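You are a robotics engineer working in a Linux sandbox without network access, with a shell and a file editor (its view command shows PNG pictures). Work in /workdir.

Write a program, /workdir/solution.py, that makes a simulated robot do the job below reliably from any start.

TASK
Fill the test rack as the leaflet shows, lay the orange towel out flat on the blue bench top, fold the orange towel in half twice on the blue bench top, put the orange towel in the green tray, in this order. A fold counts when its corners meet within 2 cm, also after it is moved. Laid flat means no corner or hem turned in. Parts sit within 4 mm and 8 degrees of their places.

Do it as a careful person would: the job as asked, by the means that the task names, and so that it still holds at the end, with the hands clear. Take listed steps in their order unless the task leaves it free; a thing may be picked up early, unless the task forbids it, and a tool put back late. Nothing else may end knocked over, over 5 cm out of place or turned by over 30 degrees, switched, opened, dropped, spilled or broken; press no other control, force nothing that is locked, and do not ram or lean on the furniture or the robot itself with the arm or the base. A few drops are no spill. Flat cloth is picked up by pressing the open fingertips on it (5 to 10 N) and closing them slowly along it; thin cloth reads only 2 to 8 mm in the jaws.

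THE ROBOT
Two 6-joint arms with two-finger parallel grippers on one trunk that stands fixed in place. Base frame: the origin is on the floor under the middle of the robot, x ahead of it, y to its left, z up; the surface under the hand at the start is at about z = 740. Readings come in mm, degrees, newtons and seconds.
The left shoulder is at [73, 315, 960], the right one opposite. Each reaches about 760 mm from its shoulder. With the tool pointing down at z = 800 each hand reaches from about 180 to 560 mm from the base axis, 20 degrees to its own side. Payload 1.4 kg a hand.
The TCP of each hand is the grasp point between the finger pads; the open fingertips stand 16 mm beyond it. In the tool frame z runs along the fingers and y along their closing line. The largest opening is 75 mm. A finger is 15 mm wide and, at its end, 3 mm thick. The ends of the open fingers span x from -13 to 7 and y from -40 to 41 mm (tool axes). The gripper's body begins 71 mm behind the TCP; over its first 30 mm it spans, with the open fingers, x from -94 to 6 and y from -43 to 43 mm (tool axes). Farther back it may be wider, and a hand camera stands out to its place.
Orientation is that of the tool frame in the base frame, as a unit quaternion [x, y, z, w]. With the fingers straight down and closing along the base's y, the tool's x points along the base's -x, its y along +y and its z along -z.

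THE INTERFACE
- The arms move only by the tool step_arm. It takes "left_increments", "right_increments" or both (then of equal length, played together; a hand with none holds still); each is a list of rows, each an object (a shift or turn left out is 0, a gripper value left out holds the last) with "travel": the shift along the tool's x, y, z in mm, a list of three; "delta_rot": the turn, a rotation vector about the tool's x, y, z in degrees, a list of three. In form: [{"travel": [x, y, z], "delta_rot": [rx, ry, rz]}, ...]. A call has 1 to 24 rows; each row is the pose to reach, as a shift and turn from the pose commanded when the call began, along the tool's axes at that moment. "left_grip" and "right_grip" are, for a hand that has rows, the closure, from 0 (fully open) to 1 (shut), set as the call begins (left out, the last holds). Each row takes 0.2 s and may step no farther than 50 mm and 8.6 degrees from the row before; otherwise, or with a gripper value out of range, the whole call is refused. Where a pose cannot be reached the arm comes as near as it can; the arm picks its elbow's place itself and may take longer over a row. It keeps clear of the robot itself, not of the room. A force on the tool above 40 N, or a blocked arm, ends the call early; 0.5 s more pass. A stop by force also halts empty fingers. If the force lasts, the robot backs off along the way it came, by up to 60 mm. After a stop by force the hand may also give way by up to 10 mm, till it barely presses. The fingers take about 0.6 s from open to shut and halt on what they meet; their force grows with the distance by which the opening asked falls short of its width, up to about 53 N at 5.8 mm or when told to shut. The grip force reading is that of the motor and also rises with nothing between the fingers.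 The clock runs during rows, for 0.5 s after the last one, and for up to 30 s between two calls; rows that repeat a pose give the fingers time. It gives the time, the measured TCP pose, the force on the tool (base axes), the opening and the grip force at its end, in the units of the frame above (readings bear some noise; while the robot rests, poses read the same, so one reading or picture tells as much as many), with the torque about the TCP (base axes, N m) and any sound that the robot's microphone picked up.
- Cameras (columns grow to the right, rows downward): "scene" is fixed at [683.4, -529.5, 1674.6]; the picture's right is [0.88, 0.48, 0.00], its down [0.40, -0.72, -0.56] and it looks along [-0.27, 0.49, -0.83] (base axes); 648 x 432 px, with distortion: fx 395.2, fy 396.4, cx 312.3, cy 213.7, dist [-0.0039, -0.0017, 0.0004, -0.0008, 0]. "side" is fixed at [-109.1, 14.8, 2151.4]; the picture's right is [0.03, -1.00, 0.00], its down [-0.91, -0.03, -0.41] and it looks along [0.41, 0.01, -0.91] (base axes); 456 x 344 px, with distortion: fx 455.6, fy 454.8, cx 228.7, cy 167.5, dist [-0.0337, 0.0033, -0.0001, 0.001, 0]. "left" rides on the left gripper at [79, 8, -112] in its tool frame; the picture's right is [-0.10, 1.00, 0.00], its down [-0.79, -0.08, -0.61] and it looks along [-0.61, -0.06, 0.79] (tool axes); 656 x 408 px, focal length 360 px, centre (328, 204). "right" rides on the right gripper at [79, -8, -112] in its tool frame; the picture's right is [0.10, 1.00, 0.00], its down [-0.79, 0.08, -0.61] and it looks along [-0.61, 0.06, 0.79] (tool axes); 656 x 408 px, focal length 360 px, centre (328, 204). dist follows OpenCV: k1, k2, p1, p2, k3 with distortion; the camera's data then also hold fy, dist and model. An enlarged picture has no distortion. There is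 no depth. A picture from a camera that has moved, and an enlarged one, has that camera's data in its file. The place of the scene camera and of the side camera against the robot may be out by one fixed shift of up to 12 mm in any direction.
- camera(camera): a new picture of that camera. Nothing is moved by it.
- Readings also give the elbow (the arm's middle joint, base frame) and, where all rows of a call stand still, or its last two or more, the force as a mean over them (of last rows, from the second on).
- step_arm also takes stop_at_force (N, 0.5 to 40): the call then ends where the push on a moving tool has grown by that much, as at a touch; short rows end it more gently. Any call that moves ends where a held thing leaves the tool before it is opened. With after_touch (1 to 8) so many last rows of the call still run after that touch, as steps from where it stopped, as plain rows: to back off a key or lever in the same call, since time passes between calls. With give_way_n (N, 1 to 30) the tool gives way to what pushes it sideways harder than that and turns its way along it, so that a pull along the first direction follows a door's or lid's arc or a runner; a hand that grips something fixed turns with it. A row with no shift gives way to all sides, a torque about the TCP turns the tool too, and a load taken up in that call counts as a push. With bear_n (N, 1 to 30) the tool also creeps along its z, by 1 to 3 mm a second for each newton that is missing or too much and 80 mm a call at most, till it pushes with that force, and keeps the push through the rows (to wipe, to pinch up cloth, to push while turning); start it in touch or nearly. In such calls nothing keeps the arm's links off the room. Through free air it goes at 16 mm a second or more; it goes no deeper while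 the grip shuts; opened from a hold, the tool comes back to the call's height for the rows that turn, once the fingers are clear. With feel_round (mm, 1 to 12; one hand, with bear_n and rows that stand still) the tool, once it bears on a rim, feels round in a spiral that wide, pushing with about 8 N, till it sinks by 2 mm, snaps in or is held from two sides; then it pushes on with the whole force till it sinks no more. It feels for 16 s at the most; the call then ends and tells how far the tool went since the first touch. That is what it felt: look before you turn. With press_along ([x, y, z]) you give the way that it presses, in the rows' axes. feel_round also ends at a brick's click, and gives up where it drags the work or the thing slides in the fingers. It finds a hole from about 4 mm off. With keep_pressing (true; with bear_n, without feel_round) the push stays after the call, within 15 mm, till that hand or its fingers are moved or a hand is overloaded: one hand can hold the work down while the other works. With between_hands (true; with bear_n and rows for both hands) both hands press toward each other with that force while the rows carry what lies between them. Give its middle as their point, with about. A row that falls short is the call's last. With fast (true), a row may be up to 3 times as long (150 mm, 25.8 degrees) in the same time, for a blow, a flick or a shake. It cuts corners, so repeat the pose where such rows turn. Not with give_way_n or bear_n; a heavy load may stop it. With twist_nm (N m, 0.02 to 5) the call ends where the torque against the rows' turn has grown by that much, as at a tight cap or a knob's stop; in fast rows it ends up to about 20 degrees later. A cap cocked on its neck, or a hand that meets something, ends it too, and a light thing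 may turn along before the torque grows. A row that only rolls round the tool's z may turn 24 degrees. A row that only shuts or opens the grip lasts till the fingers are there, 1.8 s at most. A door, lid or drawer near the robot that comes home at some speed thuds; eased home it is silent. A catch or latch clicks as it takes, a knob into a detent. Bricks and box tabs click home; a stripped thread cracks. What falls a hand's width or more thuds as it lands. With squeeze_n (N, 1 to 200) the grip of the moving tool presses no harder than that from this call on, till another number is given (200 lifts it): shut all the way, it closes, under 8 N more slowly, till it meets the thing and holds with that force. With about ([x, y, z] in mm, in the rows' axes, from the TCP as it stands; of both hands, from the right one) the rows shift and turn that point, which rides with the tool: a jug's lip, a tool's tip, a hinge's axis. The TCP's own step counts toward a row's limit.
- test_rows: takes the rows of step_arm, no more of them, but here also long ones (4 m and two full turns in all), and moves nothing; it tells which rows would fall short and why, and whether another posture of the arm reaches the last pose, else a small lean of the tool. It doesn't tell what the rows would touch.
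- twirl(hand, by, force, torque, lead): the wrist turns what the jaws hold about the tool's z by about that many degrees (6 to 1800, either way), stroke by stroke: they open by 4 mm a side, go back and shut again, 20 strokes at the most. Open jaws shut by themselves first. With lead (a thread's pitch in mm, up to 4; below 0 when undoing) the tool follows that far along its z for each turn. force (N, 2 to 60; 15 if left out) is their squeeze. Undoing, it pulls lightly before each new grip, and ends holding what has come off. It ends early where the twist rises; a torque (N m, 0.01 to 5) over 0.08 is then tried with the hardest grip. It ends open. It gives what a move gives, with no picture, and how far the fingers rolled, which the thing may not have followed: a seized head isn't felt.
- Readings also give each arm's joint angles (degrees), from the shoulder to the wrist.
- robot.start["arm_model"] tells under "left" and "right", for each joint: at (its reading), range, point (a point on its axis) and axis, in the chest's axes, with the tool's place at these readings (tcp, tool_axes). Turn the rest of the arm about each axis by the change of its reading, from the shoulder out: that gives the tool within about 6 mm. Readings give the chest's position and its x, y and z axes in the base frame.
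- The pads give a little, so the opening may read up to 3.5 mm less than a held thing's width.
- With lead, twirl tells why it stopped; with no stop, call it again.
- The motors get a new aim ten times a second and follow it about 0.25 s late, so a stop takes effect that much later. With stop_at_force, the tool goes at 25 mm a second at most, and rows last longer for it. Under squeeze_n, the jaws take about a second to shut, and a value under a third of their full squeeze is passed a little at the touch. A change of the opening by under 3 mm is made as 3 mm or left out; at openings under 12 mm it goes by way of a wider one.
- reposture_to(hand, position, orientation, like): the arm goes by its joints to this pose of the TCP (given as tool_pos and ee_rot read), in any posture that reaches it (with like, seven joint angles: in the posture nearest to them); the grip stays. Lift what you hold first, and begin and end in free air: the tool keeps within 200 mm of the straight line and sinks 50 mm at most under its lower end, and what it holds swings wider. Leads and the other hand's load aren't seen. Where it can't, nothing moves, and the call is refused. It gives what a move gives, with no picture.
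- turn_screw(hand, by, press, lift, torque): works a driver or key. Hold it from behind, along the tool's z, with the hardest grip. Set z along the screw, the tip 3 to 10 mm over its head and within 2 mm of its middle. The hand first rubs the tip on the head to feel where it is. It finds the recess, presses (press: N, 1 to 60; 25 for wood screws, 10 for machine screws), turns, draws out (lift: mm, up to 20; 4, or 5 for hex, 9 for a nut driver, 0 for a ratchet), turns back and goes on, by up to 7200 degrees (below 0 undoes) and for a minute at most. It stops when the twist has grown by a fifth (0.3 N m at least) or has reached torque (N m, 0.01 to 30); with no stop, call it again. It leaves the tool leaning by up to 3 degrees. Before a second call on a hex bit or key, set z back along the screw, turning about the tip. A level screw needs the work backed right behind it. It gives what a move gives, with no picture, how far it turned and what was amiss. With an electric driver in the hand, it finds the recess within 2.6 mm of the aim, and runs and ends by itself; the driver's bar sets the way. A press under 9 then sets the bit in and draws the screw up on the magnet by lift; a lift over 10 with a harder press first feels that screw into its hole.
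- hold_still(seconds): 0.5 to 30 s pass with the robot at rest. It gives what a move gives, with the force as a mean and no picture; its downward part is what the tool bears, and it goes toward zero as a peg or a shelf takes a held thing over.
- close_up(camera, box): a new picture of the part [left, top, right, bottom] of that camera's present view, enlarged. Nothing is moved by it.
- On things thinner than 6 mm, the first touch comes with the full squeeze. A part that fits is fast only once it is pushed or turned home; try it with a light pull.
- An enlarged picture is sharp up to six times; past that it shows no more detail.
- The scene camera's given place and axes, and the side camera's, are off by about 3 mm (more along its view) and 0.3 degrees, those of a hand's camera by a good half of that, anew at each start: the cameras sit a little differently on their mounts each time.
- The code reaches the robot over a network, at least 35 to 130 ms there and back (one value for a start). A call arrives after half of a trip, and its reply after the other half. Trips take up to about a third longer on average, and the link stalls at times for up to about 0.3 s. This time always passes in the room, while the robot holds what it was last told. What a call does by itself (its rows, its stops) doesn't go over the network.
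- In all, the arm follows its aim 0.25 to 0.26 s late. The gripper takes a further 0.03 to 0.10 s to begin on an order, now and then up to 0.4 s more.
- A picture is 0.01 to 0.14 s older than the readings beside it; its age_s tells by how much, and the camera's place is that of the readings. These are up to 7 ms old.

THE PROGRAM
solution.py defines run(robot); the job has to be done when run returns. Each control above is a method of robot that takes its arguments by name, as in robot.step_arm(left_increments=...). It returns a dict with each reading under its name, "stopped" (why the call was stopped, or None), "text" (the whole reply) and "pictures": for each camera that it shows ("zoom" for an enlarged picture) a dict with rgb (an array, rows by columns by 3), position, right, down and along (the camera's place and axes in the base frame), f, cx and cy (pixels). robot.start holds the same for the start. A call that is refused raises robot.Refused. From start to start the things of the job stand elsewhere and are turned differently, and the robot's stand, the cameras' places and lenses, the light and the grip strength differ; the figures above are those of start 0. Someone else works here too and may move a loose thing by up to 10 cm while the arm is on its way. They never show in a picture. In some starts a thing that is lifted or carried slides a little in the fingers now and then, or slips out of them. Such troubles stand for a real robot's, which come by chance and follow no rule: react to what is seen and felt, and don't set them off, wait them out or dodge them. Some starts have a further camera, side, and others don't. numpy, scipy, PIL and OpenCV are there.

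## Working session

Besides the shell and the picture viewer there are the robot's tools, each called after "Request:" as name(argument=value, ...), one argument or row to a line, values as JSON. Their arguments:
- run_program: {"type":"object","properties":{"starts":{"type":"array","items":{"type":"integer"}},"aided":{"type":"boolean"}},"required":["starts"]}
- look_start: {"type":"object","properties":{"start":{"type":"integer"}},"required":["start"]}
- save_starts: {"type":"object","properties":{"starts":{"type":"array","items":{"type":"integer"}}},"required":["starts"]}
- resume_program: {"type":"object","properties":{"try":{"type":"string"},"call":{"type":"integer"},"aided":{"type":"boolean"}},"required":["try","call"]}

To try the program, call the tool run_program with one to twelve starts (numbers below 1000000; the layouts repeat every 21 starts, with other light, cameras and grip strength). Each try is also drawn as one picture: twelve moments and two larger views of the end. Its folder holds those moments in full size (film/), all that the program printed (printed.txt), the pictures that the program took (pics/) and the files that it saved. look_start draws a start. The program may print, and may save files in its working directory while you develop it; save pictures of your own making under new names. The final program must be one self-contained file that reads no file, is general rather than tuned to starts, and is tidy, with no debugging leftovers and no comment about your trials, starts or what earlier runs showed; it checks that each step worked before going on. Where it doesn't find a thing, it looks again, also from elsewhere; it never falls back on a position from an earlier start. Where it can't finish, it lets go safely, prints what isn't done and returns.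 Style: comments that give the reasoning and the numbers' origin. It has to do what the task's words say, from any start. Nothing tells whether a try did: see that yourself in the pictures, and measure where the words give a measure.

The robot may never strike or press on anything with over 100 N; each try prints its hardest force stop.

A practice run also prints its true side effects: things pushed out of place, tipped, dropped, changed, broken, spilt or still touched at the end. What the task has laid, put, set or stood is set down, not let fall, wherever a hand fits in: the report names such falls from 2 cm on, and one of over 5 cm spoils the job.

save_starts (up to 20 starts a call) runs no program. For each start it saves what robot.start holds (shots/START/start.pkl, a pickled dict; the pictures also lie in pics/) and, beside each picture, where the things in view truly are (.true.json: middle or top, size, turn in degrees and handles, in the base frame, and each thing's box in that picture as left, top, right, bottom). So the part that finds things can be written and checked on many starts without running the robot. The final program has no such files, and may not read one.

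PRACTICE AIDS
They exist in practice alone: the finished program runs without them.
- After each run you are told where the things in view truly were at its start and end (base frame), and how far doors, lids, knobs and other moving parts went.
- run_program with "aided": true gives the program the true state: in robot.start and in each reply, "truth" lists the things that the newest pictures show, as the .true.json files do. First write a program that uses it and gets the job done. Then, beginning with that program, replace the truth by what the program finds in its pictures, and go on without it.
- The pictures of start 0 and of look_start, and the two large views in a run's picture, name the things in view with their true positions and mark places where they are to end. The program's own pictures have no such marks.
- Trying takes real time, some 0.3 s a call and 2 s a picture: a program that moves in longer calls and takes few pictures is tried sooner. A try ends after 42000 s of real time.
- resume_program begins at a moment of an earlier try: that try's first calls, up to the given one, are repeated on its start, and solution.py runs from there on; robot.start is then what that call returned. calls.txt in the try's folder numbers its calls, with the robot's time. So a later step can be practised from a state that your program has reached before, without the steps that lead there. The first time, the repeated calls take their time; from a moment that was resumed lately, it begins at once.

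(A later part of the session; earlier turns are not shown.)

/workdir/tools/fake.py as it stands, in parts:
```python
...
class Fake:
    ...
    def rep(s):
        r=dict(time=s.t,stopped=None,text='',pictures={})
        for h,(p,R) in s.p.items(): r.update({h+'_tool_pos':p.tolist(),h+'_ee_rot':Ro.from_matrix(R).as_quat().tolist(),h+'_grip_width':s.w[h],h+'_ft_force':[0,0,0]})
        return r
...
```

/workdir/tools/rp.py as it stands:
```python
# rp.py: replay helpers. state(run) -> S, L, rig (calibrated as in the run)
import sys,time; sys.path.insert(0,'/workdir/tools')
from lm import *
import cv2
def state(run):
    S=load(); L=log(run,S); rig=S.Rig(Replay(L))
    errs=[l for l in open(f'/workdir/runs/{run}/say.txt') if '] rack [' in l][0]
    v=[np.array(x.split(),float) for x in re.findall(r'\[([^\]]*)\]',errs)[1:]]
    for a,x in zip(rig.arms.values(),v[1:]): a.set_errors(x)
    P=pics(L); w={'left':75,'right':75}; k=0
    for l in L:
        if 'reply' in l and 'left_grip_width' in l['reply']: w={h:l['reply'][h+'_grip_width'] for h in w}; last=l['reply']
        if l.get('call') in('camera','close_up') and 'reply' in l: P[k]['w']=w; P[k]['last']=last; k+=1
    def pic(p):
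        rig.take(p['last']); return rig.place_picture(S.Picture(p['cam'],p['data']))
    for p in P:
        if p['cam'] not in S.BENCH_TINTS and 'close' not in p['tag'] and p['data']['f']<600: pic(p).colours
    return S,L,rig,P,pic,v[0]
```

```bash
cd /workdir && sed -i "s/h+'_ft_force':\[0,0,0\]/h+'_ft_force':[0,0,0],h+'_gripper_force':0/" tools/fake.py && python3 tools/c8.py 1:a 13:b 2>&1 | cut -c1-150
```

```text
== 1 [500.  35. 740.] [ 630. -350.  755.]
tips [array([622., 468.]), array([764., 332.]), array([752., 236.]), array([602., 312.])]
   pinch [([639, 429, 760], 40), ([228, -558, 984], 0)] 528 [27, 145]
   hang [([480, -105, 1232], 74), ([228, -558, 984], 0)] 362 [352, 145]
   laid [([480, 388, 764], 0), ([228, -558, 984], 0)] 524 [35, 145]
   pinch [([480, 388, 764], 0), ([480, -27, 759], 8)] 231 [35, 29]
   hang [([370, 294, 988], 0), ([370, -154, 989], 2)] 230 [180, 172]
   laid [([620, 296, 764], 10), ([620, -156, 765], 16)] 241 [34, 33]
   pinch [([424, 138, 760], 0), ([620, -156, 765], 16)] 164 [30, 33]
   hang [([680, 227, 1024], 48), ([680, -157, 1023], 52)] 237 [156, 121]
   hang [([680, 227, 1023], 48), ([680, -157, 1023], 52)] 237 [156, 121]
   laid [([395, 232, 742], 0), ([395, -162, 741], 0)] 194 [12, 12]
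[500.  34. 740.] 0.0 [281. 401.]
   pinch [([613, 209, 760], 24), ([424, -237, 944], 0)] 290 [28, 131]
   pinch [([613, 209, 760], 24), ([608, -132, 760], 32)] 106 [28, 27]
   hang [([320, 227, 1024], 4), ([320, -157, 1024], 6)] 233 [146, 176]
   hang [([320, 227, 1024], 4), ([320, -157, 1024], 6)] 233 [146, 176]
   laid [([605, 230, 742], 10), ([605, -160, 742], 10)] 235 [11, 11]
   pinch [([499, 216, 760], 0), ([499, -148, 760], 0)] 127 [30, 30]
   hang [([597, 220, 885], 10), ([597, -149, 886], 14)] 142 [132, 130]
   laid [([449, 220, 754], 0), ([449, -149, 755], 0)] 132 [25, 25]
   pinch [([228, 558, 984], 0), ([509, 34, 765], 24)] 362 [145, 33]
   hang [([228, 558, 984], 0), ([499, 186, 951], 46)] 280 [145, 217]
   laid [([228, 558, 984], 0), ([500, -24, 765], 6)] 417 [145, 34]
spine
   pinch [([228, 558, 984], 0), ([509, -10, 773], 16)] 427 [145, 42]
   hang [([228, 558, 984], 0), ([629, -254, 1008], 28)] 512 [145, 165]
   laid [([228, 558, 984], 0), ([630, -425, 785], 10)] 523 [145, 14]
   tray [([228, 558, 984], 0), ([228, -558, 984], 0)] 537 [145, 145]
ends
   pinch [([228, 558, 984], 0), ([509, 136, 772], 40)] 383 [145, 40]
   hang [([228, 558, 984], 0), ([630, -448, 1008], 28)] 524 [145, 234]
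   laid [([228, 558, 984], 0), ([630, -278, 785], 8)] 515 [145, 15]
   tray [([228, 558, 984], 0), ([228, -558, 984], 0)] 537 [145, 145]
corners
   pinch [([228, 558, 984], 0), ([542, 137, 773], 40)] 381 [145, 40]
   hang [([228, 558, 984], 0), ([662, -448, 1008], 34)] 524 [145, 214]
   laid [([228, 558, 984], 0), ([662, -278, 785], 16)] 516 [145, 14]
   tray [([228, 558, 984], 0), ([228, -558, 984], 0)] 537 [145, 145]
side
   pinch [([228, 558, 984], 0), ([555, 64, 773], 34)] 372 [145, 40]
   hang [([228, 558, 984], 0), ([565, -350, 949], 18)] 523 [145, 155]
   laid [([228, 558, 984], 0), ([675, -350, 784], 28)] 522 [145, 13]
   tray [([228, 558, 984], 0), ([228, -558, 984], 0)] 537 [145, 145]
429.6000000000001
== 13 [395. 230. 740.] [ 422.5 -145.   755. ]
tips [array([508., 372.]), array([342., 478.]), array([352., 422.]), array([334., 572.]), array([512., 512.])]
   pinch [([486, 409, 759], 0), ([228, -558, 984], 0)] 524 [30, 147]
   hang [([375, 90, 1232], 52), ([228, -558, 984], 0)] 462 [239, 147]
   laid [([374, 583, 765], 0), ([228, -558, 984], 0)] 533 [35, 147]
   pinch [([374, 583, 765], 0), ([373, 174, 759], 24)] 220 [35, 28]
   hang [([265, 498, 989], 0), ([264, 31, 988], 10)] 218 [160, 152]
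   laid [([515, 500, 765], 0), ([515, 29, 764], 14)] 268 [35, 31]
   pinch [([308, 325, 759], 0), ([515, 29, 764], 14)] 182 [30, 31]
   hang [([574, 423, 1024], 28), ([575, 37, 1023], 52)] 246 [96, 100]
   hang [([574, 423, 1024], 28), ([575, 37, 1023], 52)] 246 [96, 100]
   laid [([290, 427, 742], 0), ([289, 32, 742], 0)] 195 [12, 12]
[394. 230. 740.] 0.0 [281. 401.]
   pinch [([507, 405, 760], 0), ([289, 32, 831], 0)] 203 [30, 75]
   pinch [([507, 405, 760], 0), ([502, 63, 760], 24)] 202 [30, 28]
   hang [([214, 422, 1024], 12), ([215, 37, 1024], 8)] 162 [64, 152]
   hang [([214, 422, 1024], 12), ([215, 37, 1024], 8)] 162 [64, 152]
   laid [([499, 427, 742], 0), ([499, 32, 742], 4)] 235 [12, 4]
   pinch [([522, 396, 760], 8), ([522, 63, 760], 24)] 223 [29, 28]
   laid [([265, 382, 760], 0), ([265, 77, 759], 0)] 188 [2, 1]
   pinch [([350, 416, 765], 0), ([228, -558, 984], 0)] 525 [35, 147]
   laid [([350, 43, 769], 0), ([228, -558, 984], 0)] 312 [29, 147]
spine
   pinch [([228, 558, 984], 0), ([324, 205, 772], 24)] 176 [147, 41]
   hang [([228, 558, 984], 0), ([422, -240, 1009], 4)] 513 [147, 239]
   laid [([228, 558, 984], 0), ([422, -70, 784], 0)] 378 [147, 15]
   tray [([228, 558, 984], 0), ([228, -558, 984], 0)] 537 [147, 147]
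ends
   pinch [([228, 558, 984], 0), ([325, 58, 772], 0)] 226 [147, 43]
   hang [([228, 558, 984], 0), ([422, -47, 1009], 12)] 366 [147, 238]
   laid [([228, 558, 984], 0), ([422, -217, 785], 0)] 487 [147, 15]
   tray [([228, 558, 984], 0), ([228, -558, 984], 0)] 537 [147, 147]
corners
   pinch [([228, 558, 984], 0), ([293, 57, 773], 0)] 202 [147, 43]
   hang [([228, 558, 984], 0), ([390, -47, 1008], 10)] 347 [147, 222]
   laid [([228, 558, 984], 0), ([390, -217, 785], 0)] 469 [147, 15]
   tray [([228, 558, 984], 0), ([228, -558, 984], 0)] 537 [147, 147]
side
   pinch [([228, 558, 984], 0), ([280, 130, 772], 0)] 143 [133, 20]
   hang [([228, 558, 984], 0), ([487, -144, 949], 6)] 496 [147, 141]
   laid [([228, 558, 984], 0), ([377, -145, 785], 0)] 442 [147, 15]
   tray [([228, 558, 984], 0), ([228, -558, 984], 0)] 537 [147, 147]
406.40000000000026
```

Request:
run_program(
  starts=[0,1,2,3,5,7,9,11,13,15,18,19],
  aided=true,
)

```text
start 0: the program ran to its end; ended at 556 s after 279 calls; force stops 0; side effects: kit acidity on the floor; kit ammonia on the floor; kit vial on the floor; kit nitrite on the floor; kit vial on the floor; kit cup on the floor; picture: runs/011_start0/film.png
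truly, at the start (base frame, mm): acidity test bottle middle [392.0, 314.0, 776.0], turned -128.0 degrees; sample vial middle [426.0, 520.0, 770.0], turned -171.0 degrees; ammonia test bottle middle [397.0, 372.0, 776.0], turned 100.0 degrees; sample vial middle [285.0, 208.0, 770.0], turned -103.0 degrees; nitrite test bottle middle [321.0, 422.0, 776.0], turned -164.0 degrees; sample vial middle [501.0, 118.0, 770.0], turned 124.0 degrees; sample cup middle [360.0, 111.0, 765.0], turned 174.0 degrees; orange towel middle [586.0, 337.0, 762.0], its own corners [[588.0, 374.0, 743.0], [655.0, 268.0, 744.0], [582.0, 230.0, 769.0], [496.0, 429.0, 743.0]], 29% lying open; blue bench top top [615.0, -10.0, 740.0], turned -90.0 degrees; green tray top [530.0, -350.0, 744.0], turned -90.0 degrees; test rack middle [345.0, -330.0, 754.0], turned -90.0 degrees
truly, at the end (base frame, mm): sample vial middle [426.0, 520.0, 770.0], turned -171.0 degrees; sample vial middle [103.0, 755.0, 10.0], turned 138.0 degrees; orange towel middle [376.0, 35.0, 745.0], its own corners [[534.0, 197.0, 743.0], [421.0, -147.0, 743.0], [314.0, -120.0, 745.0], [271.0, 249.0, 745.0]], 80% lying open; blue bench top top [615.0, -10.0, 740.0], turned -90.0 degrees; green tray top [530.0, -350.0, 744.0], turned -90.0 degrees; test rack middle [345.0, -330.0, 754.0], turned -90.0 degrees; towel tray middle [530.0, -350.0, 755.0], turned -90.0 degrees

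start 1: the program ran to its end; ended at 326 s after 170 calls; force stops 0; side effects: kit acidity on the floor; kit vial on the floor; kit vial on the floor; kit nitrite on the floor; kit vial on the floor; kit cup on the floor; picture: runs/011_start1/film.png
truly, at the start (base frame, mm): acidity test bottle middle [476.0, 260.0, 776.0], turned 53.0 degrees; sample vial middle [406.0, 388.0, 770.0], turned -119.0 degrees; ammonia test bottle middle [444.0, 504.0, 776.0], turned -142.0 degrees; sample vial middle [396.0, 260.0, 770.0], turned -59.0 degrees; nitrite test bottle middle [482.0, 328.0, 776.0], turned -44.0 degrees; sample vial middle [426.0, 136.0, 770.0], turned 92.0 degrees; sample cup middle [548.0, 113.0, 765.0], turned -94.0 degrees; orange towel middle [693.0, 331.0, 762.0], its own corners [[704.0, 366.0, 743.0], [755.0, 250.0, 744.0], [684.0, 229.0, 778.0], [619.0, 435.0, 744.0]], 28% lying open; blue bench top top [715.0, -10.0, 740.0], turned -90.0 degrees; green tray top [630.0, -350.0, 744.0], turned -90.0 degrees; test rack middle [445.0, -330.0, 754.0], turned -90.0 degrees
truly, at the end (base frame, mm): acidity test bottle middle [383.0, 454.0, 13.0], turned -158.0 degrees; ammonia test bottle middle [444.0, 504.0, 776.0], turned -142.0 degrees; orange towel middle [441.0, 282.0, 757.0], its own corners [[468.0, 367.0, 762.0], [511.0, 423.0, 755.0], [499.0, 186.0, 743.0], [427.0, 161.0, 756.0]], 31% lying open; blue bench top top [715.0, -10.0, 740.0], turned -90.0 degrees; green tray top [630.0, -350.0, 744.0], turned -90.0 degrees; test rack middle [445.0, -330.0, 754.0], turned -90.0 degrees

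start 2: the program ran to its end; ended at 629 s after 315 calls; force stops 0; side effects: kit acidity on the floor; kit vial on the floor; kit ammonia on the floor; kit nitrite on the floor; kit vial on the floor; kit cup on the floor; picture: runs/011_start2/film.png
truly, at the start (base frame, mm): acidity test bottle middle [346.0, 180.0, 776.0], turned 147.0 degrees; sample vial middle [256.0, 543.0, 770.0], turned -137.0 degrees; ammonia test bottle middle [334.0, 466.0, 776.0], turned -174.0 degrees; sample vial middle [322.0, 677.0, 770.0], turned 18.0 degrees; nitrite test bottle middle [279.0, 426.0, 776.0], turned 30.0 degrees; sample vial middle [295.0, 317.0, 770.0], turned 164.0 degrees; sample cup middle [356.0, 570.0, 765.0], turned 17.0 degrees; orange towel middle [499.0, 417.0, 762.0], its own corners [[495.0, 453.0, 743.0], [576.0, 357.0, 743.0], [509.0, 313.0, 776.0], [395.0, 492.0, 743.0]], 28% lying open; blue bench top top [565.0, 140.0, 740.0], turned -90.0 degrees; green tray top [480.0, -200.0, 744.0], turned -90.0 degrees; test rack middle [295.0, -180.0, 754.0], turned -90.0 degrees; towel tray middle [480.0, -200.0, 755.0], turned -90.0 degrees
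truly, at the end (base frame, mm): sample vial middle [322.0, 677.0, 770.0], turned 18.0 degrees; orange towel middle [362.0, 209.0, 747.0], its own corners [[510.0, 400.0, 743.0], [219.0, 183.0, 747.0], [265.0, -5.0, 746.0], [269.0, 362.0, 768.0]], 60% lying open; blue bench top top [565.0, 140.0, 740.0], turned -90.0 degrees; green tray top [480.0, -200.0, 744.0], turned -90.0 degrees; test strip pack middle [280.0, -895.0, 756.0], turned -89.0 degrees; barley pellet pack middle [365.0, -895.0, 759.0], turned -89.0 degrees; test rack middle [295.0, -180.0, 754.0], turned -90.0 degrees

start 3: the program ran to its end; ended at 451 s after 219 calls; force stops 0; side effects: kit acidity on the floor; kit vial on the floor; kit ammonia on the floor; kit vial on the floor; kit nitrite on the floor; kit vial on the floor; picture: runs/011_start3/film.png
truly, at the start (base frame, mm): acidity test bottle middle [320.0, 118.0, 776.0], turned 98.0 degrees; sample vial middle [312.0, 366.0, 770.0], turned -126.0 degrees; ammonia test bottle middle [368.0, 273.0, 776.0], turned -117.0 degrees; sample vial middle [250.0, 183.0, 770.0], turned 18.0 degrees; nitrite test bottle middle [246.0, 306.0, 776.0], turned 120.0 degrees; sample vial middle [360.0, 526.0, 770.0], turned 39.0 degrees; sample cup middle [266.0, 545.0, 765.0], turned -128.0 degrees; orange towel middle [521.0, 330.0, 762.0], its own corners [[524.0, 367.0, 743.0], [600.0, 263.0, 743.0], [531.0, 225.0, 767.0], [423.0, 412.0, 743.0]], 28% lying open; blue bench top top [565.0, 40.0, 740.0], turned -90.0 degrees; green tray top [480.0, -300.0, 744.0], turned -90.0 degrees; test rack middle [295.0, -280.0, 754.0], turned -90.0 degrees; towel tray middle [480.0, -300.0, 755.0], turned -90.0 degrees
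truly, at the end (base frame, mm): sample vial middle [314.0, 576.0, 10.0], turned -129.0 degrees; sample cup middle [266.0, 545.0, 765.0], turned -128.0 degrees; orange towel middle [512.0, 63.0, 755.0], its own corners [[541.0, 301.0, 759.0], [373.0, -23.0, 743.0], [477.0, -148.0, 780.0], [560.0, 177.0, 746.0]], 39% lying open; blue bench top top [565.0, 40.0, 740.0], turned -90.0 degrees; green tray top [480.0, -300.0, 744.0], turned -90.0 degrees; towel tray middle [480.0, -300.0, 755.0], turned -90.0 degrees; test kit leaflet middle [751.0, -10.0, 873.0], turned -77.0 degrees; test rack middle [295.0, -280.0, 754.0], turned -90.0 degrees
<run_path>.Trouble: a move ended early: out of reach

start 5: the program ran to its end; ended at 164 s after 86 calls; force stops 0; side effects: kit acidity on the floor; kit ammonia on the floor; kit vial on the floor; kit nitrite on the floor; kit vial on the floor; kit cup on the floor; picture: runs/011_start5/film.png
truly, at the start (base frame, mm): acidity test bottle middle [274.0, 206.0, 776.0], turned 4.0 degrees; sample vial middle [358.0, 500.0, 770.0], turned -143.0 degrees; ammonia test bottle middle [393.0, 420.0, 776.0], turned 23.0 degrees; sample vial middle [388.0, 197.0, 770.0], turned -143.0 degrees; nitrite test bottle middle [326.0, 398.0, 776.0], turned -82.0 degrees; sample vial middle [452.0, 145.0, 770.0], turned 159.0 degrees; sample cup middle [391.0, 123.0, 765.0], turned -116.0 degrees; orange towel middle [486.0, 238.0, 761.0], its own corners [[498.0, 267.0, 743.0], [546.0, 149.0, 743.0], [466.0, 154.0, 799.0], [413.0, 343.0, 743.0]], 31% lying open; blue bench top top [615.0, -10.0, 740.0], turned -90.0 degrees; green tray top [530.0, -350.0, 744.0], turned -90.0 degrees; test rack middle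 [345.0, -330.0, 754.0], turned -90.0 degrees
truly, at the end (base frame, mm): acidity test bottle middle [221.0, 563.0, 13.0], turned -37.0 degrees; sample vial middle [295.0, 592.0, 750.0], turned -176.0 degrees; sample vial middle [226.0, 676.0, 10.0], turned 41.0 degrees; sample vial middle [286.0, 555.0, 20.0], turned 60.0 degrees; orange towel middle [220.0, 443.0, 19.0], its own corners [[159.0, 399.0, 3.0], [267.0, 567.0, 8.0], [243.0, 540.0, 35.0], [346.0, 425.0, 3.0]], 30% lying open; blue bench top top [615.0, -10.0, 740.0], turned -90.0 degrees; green tray top [530.0, -350.0, 744.0], turned -90.0 degrees; test rack middle [345.0, -330.0, 754.0], turned -90.0 degrees; towel tray middle [530.0, -350.0, 755.0], turned -90.0 degrees
<run_path>.Trouble: the towel is not to be seen

start 7: the program ran to its end; ended at 568 s after 266 calls; force stops 0; side effects: kit acidity on the floor; kit vial on the floor; kit ammonia on the floor; kit nitrite on the floor; kit vial on the floor; kit cup on the floor; picture: runs/011_start7/film.png
truly, at the start (base frame, mm): acidity test bottle middle [392.0, 423.0, 776.0], turned -3.0 degrees; sample vial middle [344.0, 184.0, 770.0], turned -156.0 degrees; ammonia test bottle middle [473.0, 205.0, 776.0], turned -54.0 degrees; sample vial middle [558.0, 615.0, 770.0], turned -9.0 degrees; nitrite test bottle middle [386.0, 126.0, 776.0], turned -167.0 degrees; sample vial middle [523.0, 502.0, 770.0], turned 45.0 degrees; sample cup middle [355.0, 370.0, 765.0], turned 155.0 degrees; orange towel middle [573.0, 321.0, 762.0], its own corners [[575.0, 358.0, 743.0], [651.0, 258.0, 743.0], [594.0, 215.0, 750.0], [477.0, 400.0, 743.0]], 30% lying open; blue bench top top [665.0, 40.0, 740.0], turned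 -90.0 degrees; green tray top [580.0, -300.0, 744.0], turned -90.0 degrees; test rack middle [395.0, -280.0, 754.0], turned -90.0 degrees
truly, at the end (base frame, mm): ammonia test bottle middle [-53.0, 555.0, 13.0], turned 9.0 degrees; sample vial middle [558.0, 615.0, 770.0], turned -9.0 degrees; orange towel middle [410.0, 62.0, 748.0], its own corners [[334.0, 299.0, 755.0], [523.0, -28.0, 743.0], [305.0, -111.0, 743.0], [567.0, 164.0, 743.0]], 59% lying open; blue bench top top [665.0, 40.0, 740.0], turned -90.0 degrees; green tray top [580.0, -300.0, 744.0], turned -90.0 degrees; test rack middle [395.0, -280.0, 754.0], turned -90.0 degrees

start 9: the program ran to its end; ended at 540 s after 267 calls; force stops 0; side effects: kit acidity on the floor; kit vial on the floor; kit ammonia on the floor; kit vial on the floor; kit vial on the floor; kit cup on the floor; picture: runs/011_start9/film.png
truly, at the start (base frame, mm): acidity test bottle middle [422.0, 537.0, 776.0], turned -66.0 degrees; sample vial middle [350.0, 457.0, 770.0], turned -60.0 degrees; ammonia test bottle middle [505.0, 534.0, 776.0], turned -121.0 degrees; sample vial middle [348.0, 148.0, 770.0], turned 41.0 degrees; nitrite test bottle middle [523.0, 188.0, 776.0], turned -74.0 degrees; sample vial middle [451.0, 277.0, 770.0], turned -173.0 degrees; sample cup middle [385.0, 285.0, 765.0], turned 109.0 degrees; orange towel middle [598.0, 319.0, 761.0], its own corners [[591.0, 348.0, 742.0], [681.0, 266.0, 744.0], [616.0, 220.0, 774.0], [487.0, 381.0, 743.0]], 28% lying open; blue bench top top [665.0, 40.0, 740.0], turned -90.0 degrees; green tray top [580.0, -300.0, 744.0], turned -90.0 degrees; test rack middle [395.0, -280.0, 754.0], turned -90.0 degrees
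truly, at the end (base frame, mm): acidity test bottle middle [223.0, 679.0, 13.0], turned -172.0 degrees; sample vial middle [295.0, 597.0, 10.0], turned -63.0 degrees; sample vial middle [-166.0, 470.0, 10.0], turned -40.0 degrees; nitrite test bottle middle [630.0, -59.0, 753.0], turned -80.0 degrees; sample vial middle [257.0, 590.0, 20.0], turned -90.0 degrees; sample cup middle [206.0, 565.0, 16.0], turned 130.0 degrees; orange towel middle [551.0, 102.0, 751.0], its own corners [[628.0, 109.0, 762.0], [549.0, -117.0, 743.0], [498.0, -14.0, 749.0], [551.0, 347.0, 761.0]], 39% lying open; blue bench top top [665.0, 40.0, 740.0], turned -90.0 degrees; green tray top [580.0, -300.0, 744.0], turned -90.0 degrees; test rack middle [395.0, -280.0, 754.0], turned -90.0 degrees

start 11: the program ran to its end; ended at 558 s after 270 calls; force stops 0; side effects: kit acidity on the floor; kit vial on the floor; kit ammonia on the floor; kit vial on the floor; kit vial on the floor; kit cup on the floor; picture: runs/011_start11/film.png
truly, at the start (base frame, mm): acidity test bottle middle [374.0, 316.0, 776.0], turned 13.0 degrees; sample vial middle [373.0, 114.0, 770.0], turned 168.0 degrees; ammonia test bottle middle [458.0, 459.0, 776.0], turned -105.0 degrees; sample vial middle [318.0, 105.0, 770.0], turned -90.0 degrees; nitrite test bottle middle [405.0, 507.0, 776.0], turned -1.0 degrees; sample vial middle [412.0, 453.0, 770.0], turned -168.0 degrees; sample cup middle [451.0, 156.0, 765.0], turned -17.0 degrees; orange towel middle [582.0, 343.0, 762.0], its own corners [[586.0, 371.0, 743.0], [564.0, 222.0, 743.0], [576.0, 238.0, 752.0], [510.0, 436.0, 743.0]], 29% lying open; blue bench top top [615.0, -10.0, 740.0], turned -90.0 degrees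; green tray top [530.0, -350.0, 744.0], turned -90.0 degrees; test rack middle [345.0, -330.0, 754.0], turned -90.0 degrees
truly, at the end (base frame, mm): acidity test bottle middle [195.0, 656.0, 13.0], turned -33.0 degrees; sample vial middle [153.0, 558.0, 10.0], turned 107.0 degrees; ammonia test bottle middle [144.0, 672.0, 13.0], turned -5.0 degrees; sample vial middle [272.0, 601.0, 10.0], turned -9.0 degrees; nitrite test bottle middle [405.0, 507.0, 776.0], turned -1.0 degrees; sample vial middle [125.0, 694.0, 10.0], turned -19.0 degrees; sample cup middle [-16.0, 397.0, 17.0], turned -137.0 degrees; orange towel middle [364.0, 34.0, 748.0], its own corners [[542.0, 190.0, 749.0], [315.0, -32.0, 743.0], [243.0, -136.0, 741.0], [284.0, 222.0, 747.0]], 59% lying open; blue bench top top [615.0, -10.0, 740.0], turned -90.0 degrees; green tray top [530.0, -350.0, 744.0], turned -90.0 degrees; test rack middle [345.0, -330.0, 754.0], turned -90.0 degrees; towel tray middle [530.0, -350.0, 755.0], turned -90.0 degrees

start 13: the program ran to its end; ended at 596 s after 292 calls; force stops 0; side effects: kit ammonia on the floor; kit vial on the floor; picture: runs/011_start13/film.png
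truly, at the start (base frame, mm): acidity test bottle middle [400.0, 319.0, 776.0], turned -92.0 degrees; sample vial middle [218.0, 647.0, 770.0], turned 97.0 degrees; ammonia test bottle middle [263.0, 638.0, 776.0], turned 92.0 degrees; sample vial middle [317.0, 596.0, 770.0], turned 66.0 degrees; nitrite test bottle middle [266.0, 244.0, 776.0], turned 164.0 degrees; sample vial middle [194.0, 238.0, 770.0], turned 86.0 degrees; sample cup middle [279.0, 416.0, 765.0], turned -15.0 degrees; orange towel middle [446.0, 458.0, 762.0], its own corners [[443.0, 495.0, 743.0], [523.0, 397.0, 744.0], [455.0, 357.0, 777.0], [343.0, 534.0, 743.0]], 27% lying open; blue bench top top [515.0, 190.0, 740.0], turned -90.0 degrees; green tray top [430.0, -150.0, 744.0], turned -90.0 degrees; test rack middle [245.0, -130.0, 754.0], turned -90.0 degrees; towel tray middle [430.0, -150.0, 755.0], turned -90.0 degrees
truly, at the end (base frame, mm): acidity test bottle middle [226.0, 819.0, 753.0], turned -45.0 degrees; sample vial middle [188.0, 635.0, 750.0], turned -164.0 degrees; ammonia test bottle middle [-387.0, 389.0, 13.0], turned -27.0 degrees; nitrite test bottle middle [236.0, 775.0, 753.0], turned 104.0 degrees; sample vial middle [194.0, 238.0, 770.0], turned 86.0 degrees; sample cup middle [207.0, 272.0, 757.0], turned -145.0 degrees; orange towel middle [357.0, 281.0, 748.0], its own corners [[479.0, 480.0, 743.0], [318.0, 277.0, 743.0], [269.0, 50.0, 750.0], [265.0, 411.0, 743.0]], 49% lying open; blue bench top top [515.0, 190.0, 740.0], turned -90.0 degrees; green tray top [430.0, -150.0, 744.0], turned -90.0 degrees; test strip pack middle [230.0, -845.0, 756.0], turned -89.0 degrees; barley pellet pack middle [315.0, -845.0, 759.0], turned -89.0 degrees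; liner patch pack middle [400.0, -845.0, 753.0], turned -91.0 degrees; test rack middle [245.0, -130.0, 754.0], turned -90.0 degrees; lily food pack middle [485.0, -845.0, 758.0], turned -92.0 degrees

start 15: the program ran to its end; ended at 533 s after 251 calls; force stops 0; side effects: kit acidity on the floor; kit vial on the floor; kit nitrite on the floor; kit cup on the floor; picture: runs/011_start15/film.png
truly, at the start (base frame, mm): acidity test bottle middle [340.0, 272.0, 776.0], turned 50.0 degrees; sample vial middle [314.0, 338.0, 770.0], turned -66.0 degrees; ammonia test bottle middle [279.0, 594.0, 776.0], turned 131.0 degrees; sample vial middle [269.0, 452.0, 770.0], turned -9.0 degrees; nitrite test bottle middle [334.0, 125.0, 776.0], turned -17.0 degrees; sample vial middle [285.0, 493.0, 770.0], turned 62.0 degrees; sample cup middle [333.0, 210.0, 765.0], turned -168.0 degrees; orange towel middle [501.0, 398.0, 760.0], its own corners [[521.0, 438.0, 743.0], [544.0, 318.0, 744.0], [457.0, 282.0, 743.0], [441.0, 516.0, 743.0]], 30% lying open; blue bench top top [565.0, 40.0, 740.0], turned -90.0 degrees; green tray top [480.0, -300.0, 744.0], turned -90.0 degrees; test rack middle [295.0, -280.0, 754.0], turned -90.0 degrees; towel tray middle [480.0, -300.0, 755.0], turned -90.0 degrees
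truly, at the end (base frame, mm): ammonia test bottle middle [279.0, 594.0, 776.0], turned 131.0 degrees; sample vial middle [271.0, 417.0, 750.0], turned -18.0 degrees; sample vial middle [285.0, 488.0, 750.0], turned 56.0 degrees; orange towel middle [319.0, 131.0, 753.0], its own corners [[301.0, 258.0, 743.0], [270.0, -93.0, 765.0], [372.0, 94.0, 746.0], [420.0, 270.0, 743.0]], 35% lying open; blue bench top top [565.0, 40.0, 740.0], turned -90.0 degrees; green tray top [480.0, -300.0, 744.0], turned -90.0 degrees; test rack middle [295.0, -280.0, 754.0], turned -90.0 degrees; towel tray middle [480.0, -300.0, 755.0], turned -90.0 degrees

start 18: the program ran to its end; ended at 223 s after 113 calls; force stops 0; side effects: kit acidity on the floor; kit vial on the floor; kit ammonia on the floor; kit vial on the floor; kit vial on the floor; kit cup on the floor; picture: runs/011_start18/film.png
truly, at the start (base frame, mm): acidity test bottle middle [408.0, 515.0, 776.0], turned 158.0 degrees; sample vial middle [406.0, 271.0, 770.0], turned 151.0 degrees; ammonia test bottle middle [314.0, 493.0, 776.0], turned 141.0 degrees; sample vial middle [326.0, 124.0, 770.0], turned -47.0 degrees; nitrite test bottle middle [450.0, 612.0, 776.0], turned -42.0 degrees; sample vial middle [379.0, 457.0, 770.0], turned -139.0 degrees; sample cup middle [303.0, 329.0, 765.0], turned -88.0 degrees; orange towel middle [567.0, 361.0, 760.0], its own corners [[576.0, 396.0, 743.0], [616.0, 278.0, 743.0], [535.0, 243.0, 747.0], [502.0, 466.0, 743.0]], 31% lying open; blue bench top top [615.0, 90.0, 740.0], turned -90.0 degrees; green tray top [530.0, -250.0, 744.0], turned -90.0 degrees; test rack middle [345.0, -230.0, 754.0], turned -90.0 degrees; towel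 tray middle [530.0, -250.0, 755.0], turned -90.0 degrees
truly, at the end (base frame, mm): acidity test bottle middle [173.0, 779.0, 13.0], turned -97.0 degrees; sample vial middle [-38.0, 499.0, 10.0], turned 136.0 degrees; ammonia test bottle middle [248.0, 713.0, 13.0], turned 61.0 degrees; sample vial middle [145.0, 596.0, 10.0], turned -23.0 degrees; nitrite test bottle middle [450.0, 612.0, 776.0], turned -42.0 degrees; sample vial middle [287.0, 603.0, 10.0], turned 75.0 degrees; sample cup middle [13.0, 434.0, 17.0], turned -49.0 degrees; orange towel middle [508.0, 168.0, 754.0], its own corners [[365.0, 50.0, 750.0], [466.0, 290.0, 743.0], [519.0, 346.0, 766.0], [503.0, -13.0, 743.0]], 42% lying open; blue bench top top [615.0, 90.0, 740.0], turned -90.0 degrees; green tray top [530.0, -250.0, 744.0], turned -90.0 degrees; test kit leaflet middle [770.0, -22.0, 873.0], turned -94.0 degrees; towel tray middle [530.0, -250.0, 755.0], turned -90.0 degrees; test rack middle [345.0, -230.0, 754.0], turned -90.0 degrees
<run_path>.Trouble: a move ended early: out of reach

start 19: the program ran to its end; ended at 306 s after 151 calls; force stops 0; side effects: kit acidity on the floor; kit vial on the floor; kit ammonia on the floor; kit vial on the floor; kit nitrite on the floor; kit vial on the floor; picture: runs/011_start19/film.png
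truly, at the start (base frame, mm): acidity test bottle middle [490.0, 496.0, 776.0], turned -177.0 degrees; sample vial middle [392.0, 472.0, 770.0], turned -17.0 degrees; ammonia test bottle middle [471.0, 264.0, 776.0], turned 117.0 degrees; sample vial middle [351.0, 121.0, 770.0], turned 71.0 degrees; nitrite test bottle middle [371.0, 365.0, 776.0], turned 150.0 degrees; sample vial middle [424.0, 349.0, 770.0], turned -2.0 degrees; sample cup middle [328.0, 184.0, 765.0], turned -134.0 degrees; orange towel middle [639.0, 321.0, 760.0], its own corners [[654.0, 358.0, 743.0], [688.0, 242.0, 744.0], [605.0, 206.0, 745.0], [582.0, 435.0, 743.0]], 30% lying open; blue bench top top [665.0, 40.0, 740.0], turned -90.0 degrees; green tray top [580.0, -300.0, 744.0], turned -90.0 degrees; test rack middle [395.0, -280.0, 754.0], turned -90.0 degrees
truly, at the end (base frame, mm): orange towel middle [546.0, 96.0, 753.0], its own corners [[539.0, 203.0, 743.0], [547.0, -127.0, 765.0], [390.0, -11.0, 743.0], [566.0, 281.0, 744.0]], 46% lying open; blue bench top top [665.0, 40.0, 740.0], turned -90.0 degrees; green tray top [580.0, -300.0, 744.0], turned -90.0 degrees; towel tray middle [580.0, -300.0, 755.0], turned -90.0 degrees; test rack middle [395.0, -280.0, 754.0], turned -90.0 degrees; test kit leaflet middle [842.0, 127.0, 873.0], turned -102.0 degrees
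<run_path>.Trouble: a move ended early: out of reach
```

```bash
cd /workdir && for s in 0 2 7; do echo == $s; grep -v '\] rack\|  press\|  closed\|tighten' runs/011_start$s/say.txt | cut -c1-170 | sed 's/array//g'; done
```

```text
== 0
[75 158s] place [405.  30. 740.] DROP 2 first 0 shake False
[93 196s] pinch left corner 3 36 inset 44 open 56 in -50 yaw -50 lean 8 w 7.0 True
[96 203s] snap hang [[397, -120, 1025], [401, -184, 868], [333, -152, 956], [378, -121, 1200]] 0.14 w [6.1, 75.0] wall 542
[100 214s] snap laid [[371, 222, 743], [510, 20, 750], [317, 97, 750], [370, 376, 747]] 0.38 w [5.8, 75.0] wall 620
[109 232s] pinch right corner 1 6 inset 42 open 72 in 129 yaw 109 lean 40 w 4.8 True
[115 242s] snap hang [[263, 154, 797], [271, -165, 999], [270, 4, 850], [261, 268, 969]] 0.16 w [5.8, 4.6] wall 804
[117 247s] snap laid [[351, 167, 743], [516, -157, 780], [380, 1, 743], [508, 258, 746]] 0.47 w [5.8, 4.6] wall 840
[123 255s] tips [(([360., 164.]), 340), (([386.,  -6.]), 190)]
[129 268s] pinch left corner 0 12 inset 42 open 72 in 3 yaw 3 lean 0 w 4.6 True
[133 275s] snap hang [[549, 214, 1017], [558, -150, 1009], [573, 54, 931], [575, 229, 861]] 0.21 w [4.6, 4.6] wall 1135
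[136 282s] snap laid [[284, 208, 763], [292, -149, 761], [347, 53, 743], [475, 231, 743]] 0.42 w [4.6, 4.6] wall 1282
[142 294s] snap flat [[272, 208, 744], [308, -161, 744], [347, 53, 743], [472, 232, 743]] 0.46 w [59.8, 60.2] wall 1340
[146 299s] RECT flat [404.8  32.6] 4 [249.2 377.2] fill 0.543 (([370.8, 217.5, 218.3, 201.4]), np.False_)
[152 312s] pinch left corner 0 2 inset 34 open 40 in -62 yaw -62 lean 0 w 4.2 True
[154 317s] snap hang [[357, -107, 1201], [436, -186, 909], [428, -119, 814], [343, -79, 1024]] 0.13 w [4.0, 60.2] wall 1479
[158 329s] snap laid [[355, 385, 770], [500, 46, 754], [430, -22, 747], [408, 302, 743]] 0.37 w [4.0, 60.2] wall 1578
[167 346s] pinch right corner 2 3 inset 24 open 40 in 101 yaw 101 lean 0 w 4.0 True
[173 355s] snap hang [[248, 314, 993], [349, -37, 932], [264, -184, 991], [278, 153, 793]] 0.23 w [4.0, 4.0] wall 1795
[175 360s] snap laid [[501, 306, 773], [518, -36, 743], [512, -183, 769], [349, 156, 749]] 0.48 w [4.0, 4.0] wall 1832
[181 367s] tips [(([354., 156.]), 361)]
[187 380s] pinch left corner 3 13 inset 44 open 56 in 3 yaw 3 lean 0 w 3.8 True
[191 387s] snap hang [[581, 230, 805], [614, -135, 861], [563, -148, 1001], [556, 222, 1002]] 0.21 w [3.5, 4.0] wall 2059
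[194 394s] snap laid [[531, 252, 743], [521, -137, 755], [289, -149, 748], [283, 222, 753]] 0.84 w [3.5, 3.8] wall 2146
[201 409s] snap flat [[540, 247, 743], [497, -138, 755], [269, -137, 753], [276, 230, 744]] 0.86 w [60.2, 59.7] wall 2203
[205 414s] RECT flat [416.7  52.7] -2 [284.2 386.1] fill 0.847 (([387.6, 228. , 367.2, 264.5]), np.False_)
[210 427s] pinch left corner 0 4 inset 44 open 56 in -125 yaw 55 lean 0 w 4.6 True
[213 433s] snap hang [[407, -101, 1265], [401, -31, 904], [362, -127, 777], [396, -59, 998]] 0.1 w [4.3, 59.7] wall 2372
[217 444s] snap laid [[433, 360, 779], [446, 127, 750], [300, -10, 743], [442, 225, 743]] 0.45 w [4.3, 59.7] wall 2478
[227 463s] pinch right corner 2 5 inset 44 open 56 in 62 yaw 62 lean 0 w 4.0 True
[231 469s] snap hang [[306, 212, 1010], [313, -45, 891], [271, -152, 915], [253, 188, 780]] 0.15 w [4.3, 4.0] wall 2774
[233 474s] snap laid [[556, 206, 780], [466, -48, 743], [469, -156, 743], [326, 215, 748]] 0.57 w [4.3, 3.8] wall 2816
[239 482s] tips [(([334., 208.]), 380)]
[246 494s] pinch left corner 3 2 inset 24 open 40 in -27 yaw -27 lean 0 w 40.0 False
[253 507s] pinch left corner 3 4 inset 34 open 40 in -25 yaw -25 lean 0 w 40.0 False
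[259 519s] pinch left corner 3 11 inset 44 open 56 in -15 yaw -15 lean 0 w 3.8 True
[265 529s] snap hang [[602, 160, 814], [592, -124, 933], [572, -117, 933], [549, 249, 1010]] 0.17 w [3.8, 3.8] wall 3271
[268 536s] snap laid [[533, 198, 743], [420, -147, 743], [343, -122, 745], [277, 247, 759]] 0.71 w [3.8, 3.8] wall 3339
[275 551s] snap flat [[534, 197, 743], [421, -147, 743], [314, -120, 745], [271, 249, 745]] 0.8 w [60.2, 59.5] wall 3368
[279 556s] RECT flat [375.   30.8] -9 [274.2 405.2] fill 0.792 (([362.1, 110.4, 371.5, 268.1]), np.False_)
== 2
[77 163s] place [395. 175. 740.] DROP 14 first 0 shake True
[86 179s] pinch left corner 3 33 inset 34 open 40 in -42 yaw -42 lean 0 w 3.4 True
[89 185s] snap hang [[342, 104, 987], [351, -39, 815], [364, 112, 924], [323, 69, 1185]] 0.16 w [3.1, 75.0] wall 507
[92 195s] snap laid [[316, 352, 743], [432, 120, 744], [273, 238, 743], [342, 558, 743]] 0.57 w [2.8, 75.0] wall 559
[101 213s] pinch right corner 1 5 inset 34 open 56 in 104 yaw 104 lean 40 w 3.4 True
[106 222s] snap hang [[257, 286, 775], [254, -13, 1013], [243, 165, 814], [270, 472, 953]] 0.19 w [2.5, 3.4] wall 720
[108 226s] snap laid [[304, 286, 743], [496, -10, 790], [336, 159, 743], [502, 469, 753]] 0.58 w [2.5, 3.1] wall 750
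[114 234s] tips [(([330., 148.]), 233), (([312., 278.]), 339)]
[120 246s] pinch left corner 0 11 inset 44 open 56 in 7 yaw 7 lean 0 w 4.5 True
[124 253s] snap hang [[541, 360, 1027], [545, -7, 1020], [543, 240, 943], [671, 365, 850]] 0.22 w [4.5, 3.1] wall 987
[126 255s] snap hang [[542, 361, 1032], [548, -7, 1025], [550, 243, 949], [663, 373, 855]] 0.24 w [4.5, 3.1] wall 1009
[129 263s] snap laid [[273, 359, 776], [281, -2, 774], [303, 240, 743], [513, 387, 743]] 0.52 w [4.2, 3.1] wall 1097
[135 277s] snap flat [[256, 364, 747], [260, -3, 750], [302, 237, 743], [522, 384, 743]] 0.57 w [60.2, 59.9] wall 1170
[139 282s] RECT flat [386.1 186. ] -2 [273.9 395.8] fill 0.596 (([367. , 243.7, 264.6, 266.8]), np.False_)
[145 294s] pinch left corner 0 4 inset 34 open 40 in -36 yaw -36 lean 0 w 4.2 True
[147 299s] snap hang [[358, 59, 1208], [362, -67, 924], [367, -37, 909], [362, 40, 1033]] 0.11 w [4.2, 59.9] wall 1349
[150 309s] snap laid [[360, 553, 775], [278, 191, 743], [498, 98, 747], [331, 403, 743]] 0.59 w [4.2, 59.9] wall 1439
[160 330s] pinch right corner 2 6 inset 44 open 56 in 116 yaw 86 lean 40 w 3.9 True
[165 338s] snap hang [[261, 462, 991], [250, 121, 811], [265, -44, 980], [277, 282, 802]] 0.21 w [4.2, 3.9] wall 1672
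[167 343s] snap laid [[513, 453, 775], [344, 127, 747], [514, -42, 763], [350, 277, 745]] 0.53 w [4.2, 3.9] wall 1711
[173 352s] tips [(([348., 270.]), 321), (([344., 118.]), 210)]
[179 363s] pinch left corner 3 0 inset 34 open 56 in -12 yaw -12 lean 0 w 3.6 True
[183 370s] snap hang [[577, 367, 782], [543, 217, 916], [566, -17, 995], [547, 344, 1031]] 0.2 w [3.1, 3.6] wall 1943
[185 373s] snap hang [[595, 366, 786], [530, 216, 923], [566, -18, 996], [549, 345, 1034]] 0.22 w [3.1, 3.6] wall 1961
[188 381s] snap laid [[526, 386, 745], [352, 207, 743], [289, -20, 754], [279, 343, 775]] 0.5 w [3.1, 3.6] wall 2032
[194 395s] snap flat [[526, 386, 745], [352, 206, 743], [275, -26, 749], [258, 348, 744]] 0.52 w [59.6, 60.2] wall 2071
[198 398s] RECT flat [322.7 223.6] -31 [226.5 476.4] fill 0.54 (([250.4, 244.5, 374.4, 270.7]), np.False_)
[204 412s] pinch left corner 3 8 inset 42 open 72 in -30 yaw -30 lean 0 w 4.5 True
[206 417s] snap hang [[332, 76, 1070], [428, 58, 1106], [338, 17, 930], [357, 65, 1195]] 0.14 w [4.5, 60.2] wall 2247
[209 427s] snap laid [[301, 417, 749], [372, 406, 743], [352, 200, 743], [355, 560, 767]] 0.32 w [4.5, 60.2] wall 2352
[219 446s] pinch right corner 2 6 inset 44 open 56 in 56 yaw 56 lean 40 w 7.0 True
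[222 451s] snap hang [[260, 398, 808], [244, 219, 892], [236, 57, 1000], [259, 392, 982]] 0.2 w [4.5, 6.7] wall 2636
[224 456s] snap laid [[368, 397, 749], [422, 212, 747], [475, 50, 770], [512, 383, 764]] 0.35 w [4.5, 6.7] wall 2699
[230 464s] tips [(([366., 392.]), 353), (([420., 208.]), 165)]
[236 477s] pinch left corner 0 1 inset 24 open 40 in -56 yaw -56 lean 0 w 4.8 True
[241 485s] snap hang [[554, 366, 1021], [546, 179, 984], [531, -12, 1009], [638, 282, 915]] 0.25 w [4.8, 6.7] wall 3066
[243 487s] snap hang [[554, 367, 1027], [546, 176, 981], [531, -12, 1011], [664, 286, 932]] 0.26 w [4.8, 6.7] wall 3095
[246 496s] snap laid [[278, 371, 765], [276, 164, 743], [266, -6, 779], [421, 294, 749]] 0.35 w [4.5, 6.7] wall 3201
[252 509s] snap flat [[284, 377, 753], [278, 176, 745], [267, -49, 746], [425, 294, 749]] 0.4 w [59.9, 59.9] wall 3249
[256 513s] RECT flat [368.3 147.4] -2 [192.3 432.7] fill 0.543 (([201.2, 225.3, 377.7, 163.7]), np.False_)
[262 526s] pinch left corner 0 2 inset 24 open 40 in -57 yaw -57 lean 0 w 4.5 True
[264 531s] snap hang [[353, 55, 1210], [386, 76, 926], [410, 26, 833], [379, 86, 1041]] 0.1 w [4.5, 59.9] wall 3361
[267 542s] snap laid [[356, 540, 777], [373, 280, 743], [408, 85, 743], [417, 415, 742]] 0.39 w [4.5, 59.9] wall 3413
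[277 560s] pinch right corner 2 3 inset 34 open 56 in 75 yaw 75 lean 24 w 5.6 True
[282 568s] snap hang [[251, 460, 994], [232, 108, 860], [247, -40, 1004], [265, 293, 801]] 0.23 w [4.5, 5.6] wall 3621
[284 573s] snap laid [[506, 456, 778], [379, 108, 748], [491, -39, 776], [344, 308, 745]] 0.52 w [4.2, 5.3] wall 3655
[290 582s] tips [(([374., 100.]), 179), (([344., 302.]), 357)]
[296 594s] pinch left corner 3 1 inset 42 open 72 in -13 yaw -13 lean 0 w 4.5 True
[300 601s] snap hang [[589, 385, 820], [525, 179, 953], [544, -3, 1010], [556, 365, 1032]] 0.23 w [4.2, 5.3] wall 3871
[302 603s] snap hang [[602, 387, 825], [523, 180, 957], [544, -4, 1009], [559, 365, 1035]] 0.24 w [4.2, 5.3] wall 3895
[305 612s] snap laid [[510, 400, 743], [222, 181, 745], [272, 1, 773], [286, 365, 765]] 0.56 w [4.2, 5.0] wall 3974
[311 625s] snap flat [[510, 400, 743], [219, 183, 747], [265, -5, 746], [269, 362, 768]] 0.6 w [59.6, 60.2] wall 4017
[315 629s] RECT flat [333.6 216.2] -25 [230.9 461.3] fill 0.611 (([363. , 193.5, 367.7, 245.3]), np.False_)
== 7
[77 160s] place [455.  85. 740.] DROP 2 first 0 shake False
[86 181s] pinch left corner 3 35 inset 34 open 40 in -50 yaw -50 lean 0 w 0.0 False
[91 191s] pinch left corner 3 36 inset 24 open 40 in -49 yaw -49 lean 0 w 3.5 True
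[93 197s] snap hang [[439, 26, 1018], [495, -80, 864], [345, -79, 971], [416, -19, 1174]] 0.14 w [3.1, 74.9] wall 554
[96 208s] snap laid [[425, 281, 743], [530, 89, 743], [376, 196, 743], [387, 405, 743]] 0.41 w [2.8, 74.9] wall 625
[106 230s] pinch right corner 1 30 inset 42 open 72 in 103 yaw 53 lean 40 w 7.0 True
[110 237s] snap hang [[326, 161, 788], [316, -65, 1014], [249, 17, 886], [344, 321, 926]] 0.2 w [3.1, 7.0] wall 851
[112 242s] snap laid [[380, 174, 743], [554, -62, 793], [441, 14, 743], [546, 305, 743]] 0.49 w [3.1, 6.6] wall 903
[118 250s] tips [(([440.,   2.]), 143), (([386., 166.]), 285)]
[123 265s] pinch left corner 0 0 inset 34 open 56 in -8 yaw -8 lean 0 w 4.5 True
[125 270s] snap hang [[594, 239, 1018], [598, -63, 1019], [569, 88, 961], [655, 239, 823]] 0.24 w [4.2, 6.6] wall 1266
[128 278s] snap laid [[336, 245, 765], [354, -64, 789], [299, 68, 743], [591, 224, 743]] 0.5 w [4.2, 6.6] wall 1374
[135 298s] snap flat [[329, 240, 743], [324, -76, 755], [295, 78, 743], [597, 215, 743]] 0.56 w [60.2, 60.2] wall 1454
[139 302s] RECT flat [433.5  65.8] -12 [277.4 356.8] fill 0.643 (([316.3, 157.2, 331.6, 269.2]), np.False_)
[145 314s] pinch left corner 0 4 inset 34 open 40 in -41 yaw -41 lean 0 w 4.2 True
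[147 320s] snap hang [[413, -29, 1194], [401, -43, 901], [524, -116, 876], [423, -30, 1023]] 0.11 w [4.2, 60.2] wall 1579
[150 331s] snap laid [[411, 461, 776], [388, 168, 743], [541, 47, 743], [406, 243, 748]] 0.45 w [4.2, 60.2] wall 1668
[160 355s] pinch right corner 2 5 inset 34 open 40 in 132 yaw 92 lean 40 w 4.2 True
[166 365s] snap hang [[313, 375, 997], [298, 45, 810], [324, -122, 973], [352, 198, 804]] 0.21 w [4.2, 4.2] wall 1926
[168 370s] snap laid [[567, 368, 775], [397, 43, 752], [577, -119, 754], [428, 200, 743]] 0.53 w [4.2, 3.8] wall 1959
[174 377s] tips [(([398.,  34.]), 221), (([420., 190.]), 325)]
[179 392s] TROUBLE a move ended early: stopped in row 5 (left hand): the held thing left the tool; the commanded pose is now the measured one
[187 407s] snap flat [[623, 330, 764], [384, 42, 750], [554, -155, 751], [406, 195, 743]] 0.6 w [74.9, 74.9] wall 2225
[191 413s] RECT flat [500.1  89.9] -7 [214.5 487.2] fill 0.625 (([374.5, 260.2, 380.1, 256.4]), np.False_)
[196 429s] TROUBLE a move ended early: stopped in row 5 (left hand): the held thing left the tool; the commanded pose is now the measured one
[202 436s] snap flat [[616, 334, 755], [380, 42, 751], [551, -150, 750], [405, 196, 743]] 0.58 w [74.5, 74.9] wall 2355
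[207 443s] RECT flat [500.4  95.9] -10 [216.  491.2] fill 0.6 (([375.5, 257.1, 375.6, 252.4]), np.False_)
[212 454s] pinch left corner 3 2 inset 34 open 40 in -11 yaw -11 lean 0 w 3.5 True
[214 459s] snap hang [[368, -44, 1031], [418, -89, 990], [433, -153, 899], [408, -32, 1205]] 0.12 w [3.5, 74.9] wall 2504
[217 470s] snap laid [[368, 286, 743], [421, 144, 756], [327, 98, 743], [417, 454, 782]] 0.38 w [3.5, 74.9] wall 2602
[226 488s] pinch right corner 2 51 inset 34 open 40 in 86 yaw 86 lean 16 w 3.8 True
[230 495s] snap hang [[342, 296, 757], [329, -73, 778], [292, -61, 957], [318, 316, 1005]] 0.18 w [3.5, 3.8] wall 2838
[232 500s] snap laid [[367, 292, 743], [401, -102, 747], [524, -57, 750], [569, 308, 784]] 0.75 w [3.5, 3.8] wall 2889
[238 508s] tips [(([ 404., -104.]), 174), (([374., 288.]), 386)]
[244 522s] pinch left corner 0 3 inset 34 open 56 in -42 yaw -42 lean 0 w 4.5 True
[251 534s] snap hang [[597, 300, 1016], [647, -20, 833], [618, -113, 965], [679, 155, 839]] 0.16 w [4.5, 3.8] wall 3169
[254 543s] snap laid [[337, 304, 766], [526, -25, 743], [315, -111, 743], [570, 176, 743]] 0.52 w [4.5, 3.8] wall 3250
[260 561s] snap flat [[334, 299, 755], [523, -28, 743], [305, -111, 743], [567, 164, 743]] 0.59 w [60.5, 60.5] wall 3320
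[266 568s] RECT flat [435.4  68.2] -3 [244.1 453.7] fill 0.57 (([377.9, 233.3, 379.8, 269.6]), np.False_)
```

```bash
cd /workdir && cat runs/011_start*/say.txt | grep '\] pinch' | awk '{print $4,"c"$6,"d"$7,"in"$9,"op"$11,"lean"$17,$19,$20}' | sort -k4,5 -k2,2 | awk '{k=$4" "$5; n[k]++; if($8=="True")t[k]++; else f[k]=f[k]" "$2"/"$3"/"$6} END{for(k in n)print k,t[k]"/"n[k],f[k]}'; grep -h TROUBLE runs/011_start*/say.txt | cut -d']' -f2 | cut -c1-90 | sort | uniq -c; head -12 runs/011_start5/say.txt | cut -c1-200
```

```text
in34 op56 21/21 
in44 op56 20/20 
in42 op72 13/13 
in24 op40 8/11  c1/d19/lean0 c1/d3/lean0 c3/d2/lean0
in34 op40 15/20  c1/d5/lean0 c1/d5/lean24 c3/d1/lean0 c3/d35/lean0 c3/d4/lean0
      7  TROUBLE a move ended early: out of reach
      1  TROUBLE a move ended early: stopped in row 10 (right hand): the held thing left the tool;
      2  TROUBLE a move ended early: stopped in row 5 (left hand): the held thing left the tool; t
      2  TROUBLE the left hand can't get at the towel's corner
      5  TROUBLE the towel's corner is not where it was
[32 52s] rack [ 345.4 -329.4  768. ] [ 0.3  0.3 -0.   2.3 -0.7 -0.6  1.4  0.3  1.  -0.1  0.1 -0.1 -1.9  1.4 -1.9] [-0.2 -0.  -0.2 -1.7  0.7 -4.3  1.3  0.1  0.6 -0.1 -0.2  0.   1.3  1.6  0.7]
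[63 126s] clear [452. 145. 770.] a move ended early: stopped in row 1 (left hand): the arm was blocked; the commanded pose is now the measured one
[72 146s] place [405.  50. 740.] DROP 14 first 1 shake False
[86 164s] Traceback (most recent call last):
  File "solution.py", line 1891, in run
    try: main(Logged(robot))
         ~~~~^^^^^^^^^^^^^^^
  File "solution.py", line 2013, in main
    o = see_towel(bench, ['left']); r, sides = o.rectangle(); way = -X; fresh = 0
  File "solution.py", line 1623, in see_towel
    raise Trouble("the towel is not to be seen")
<run_path>.Trouble: the towel is not to be seen
```

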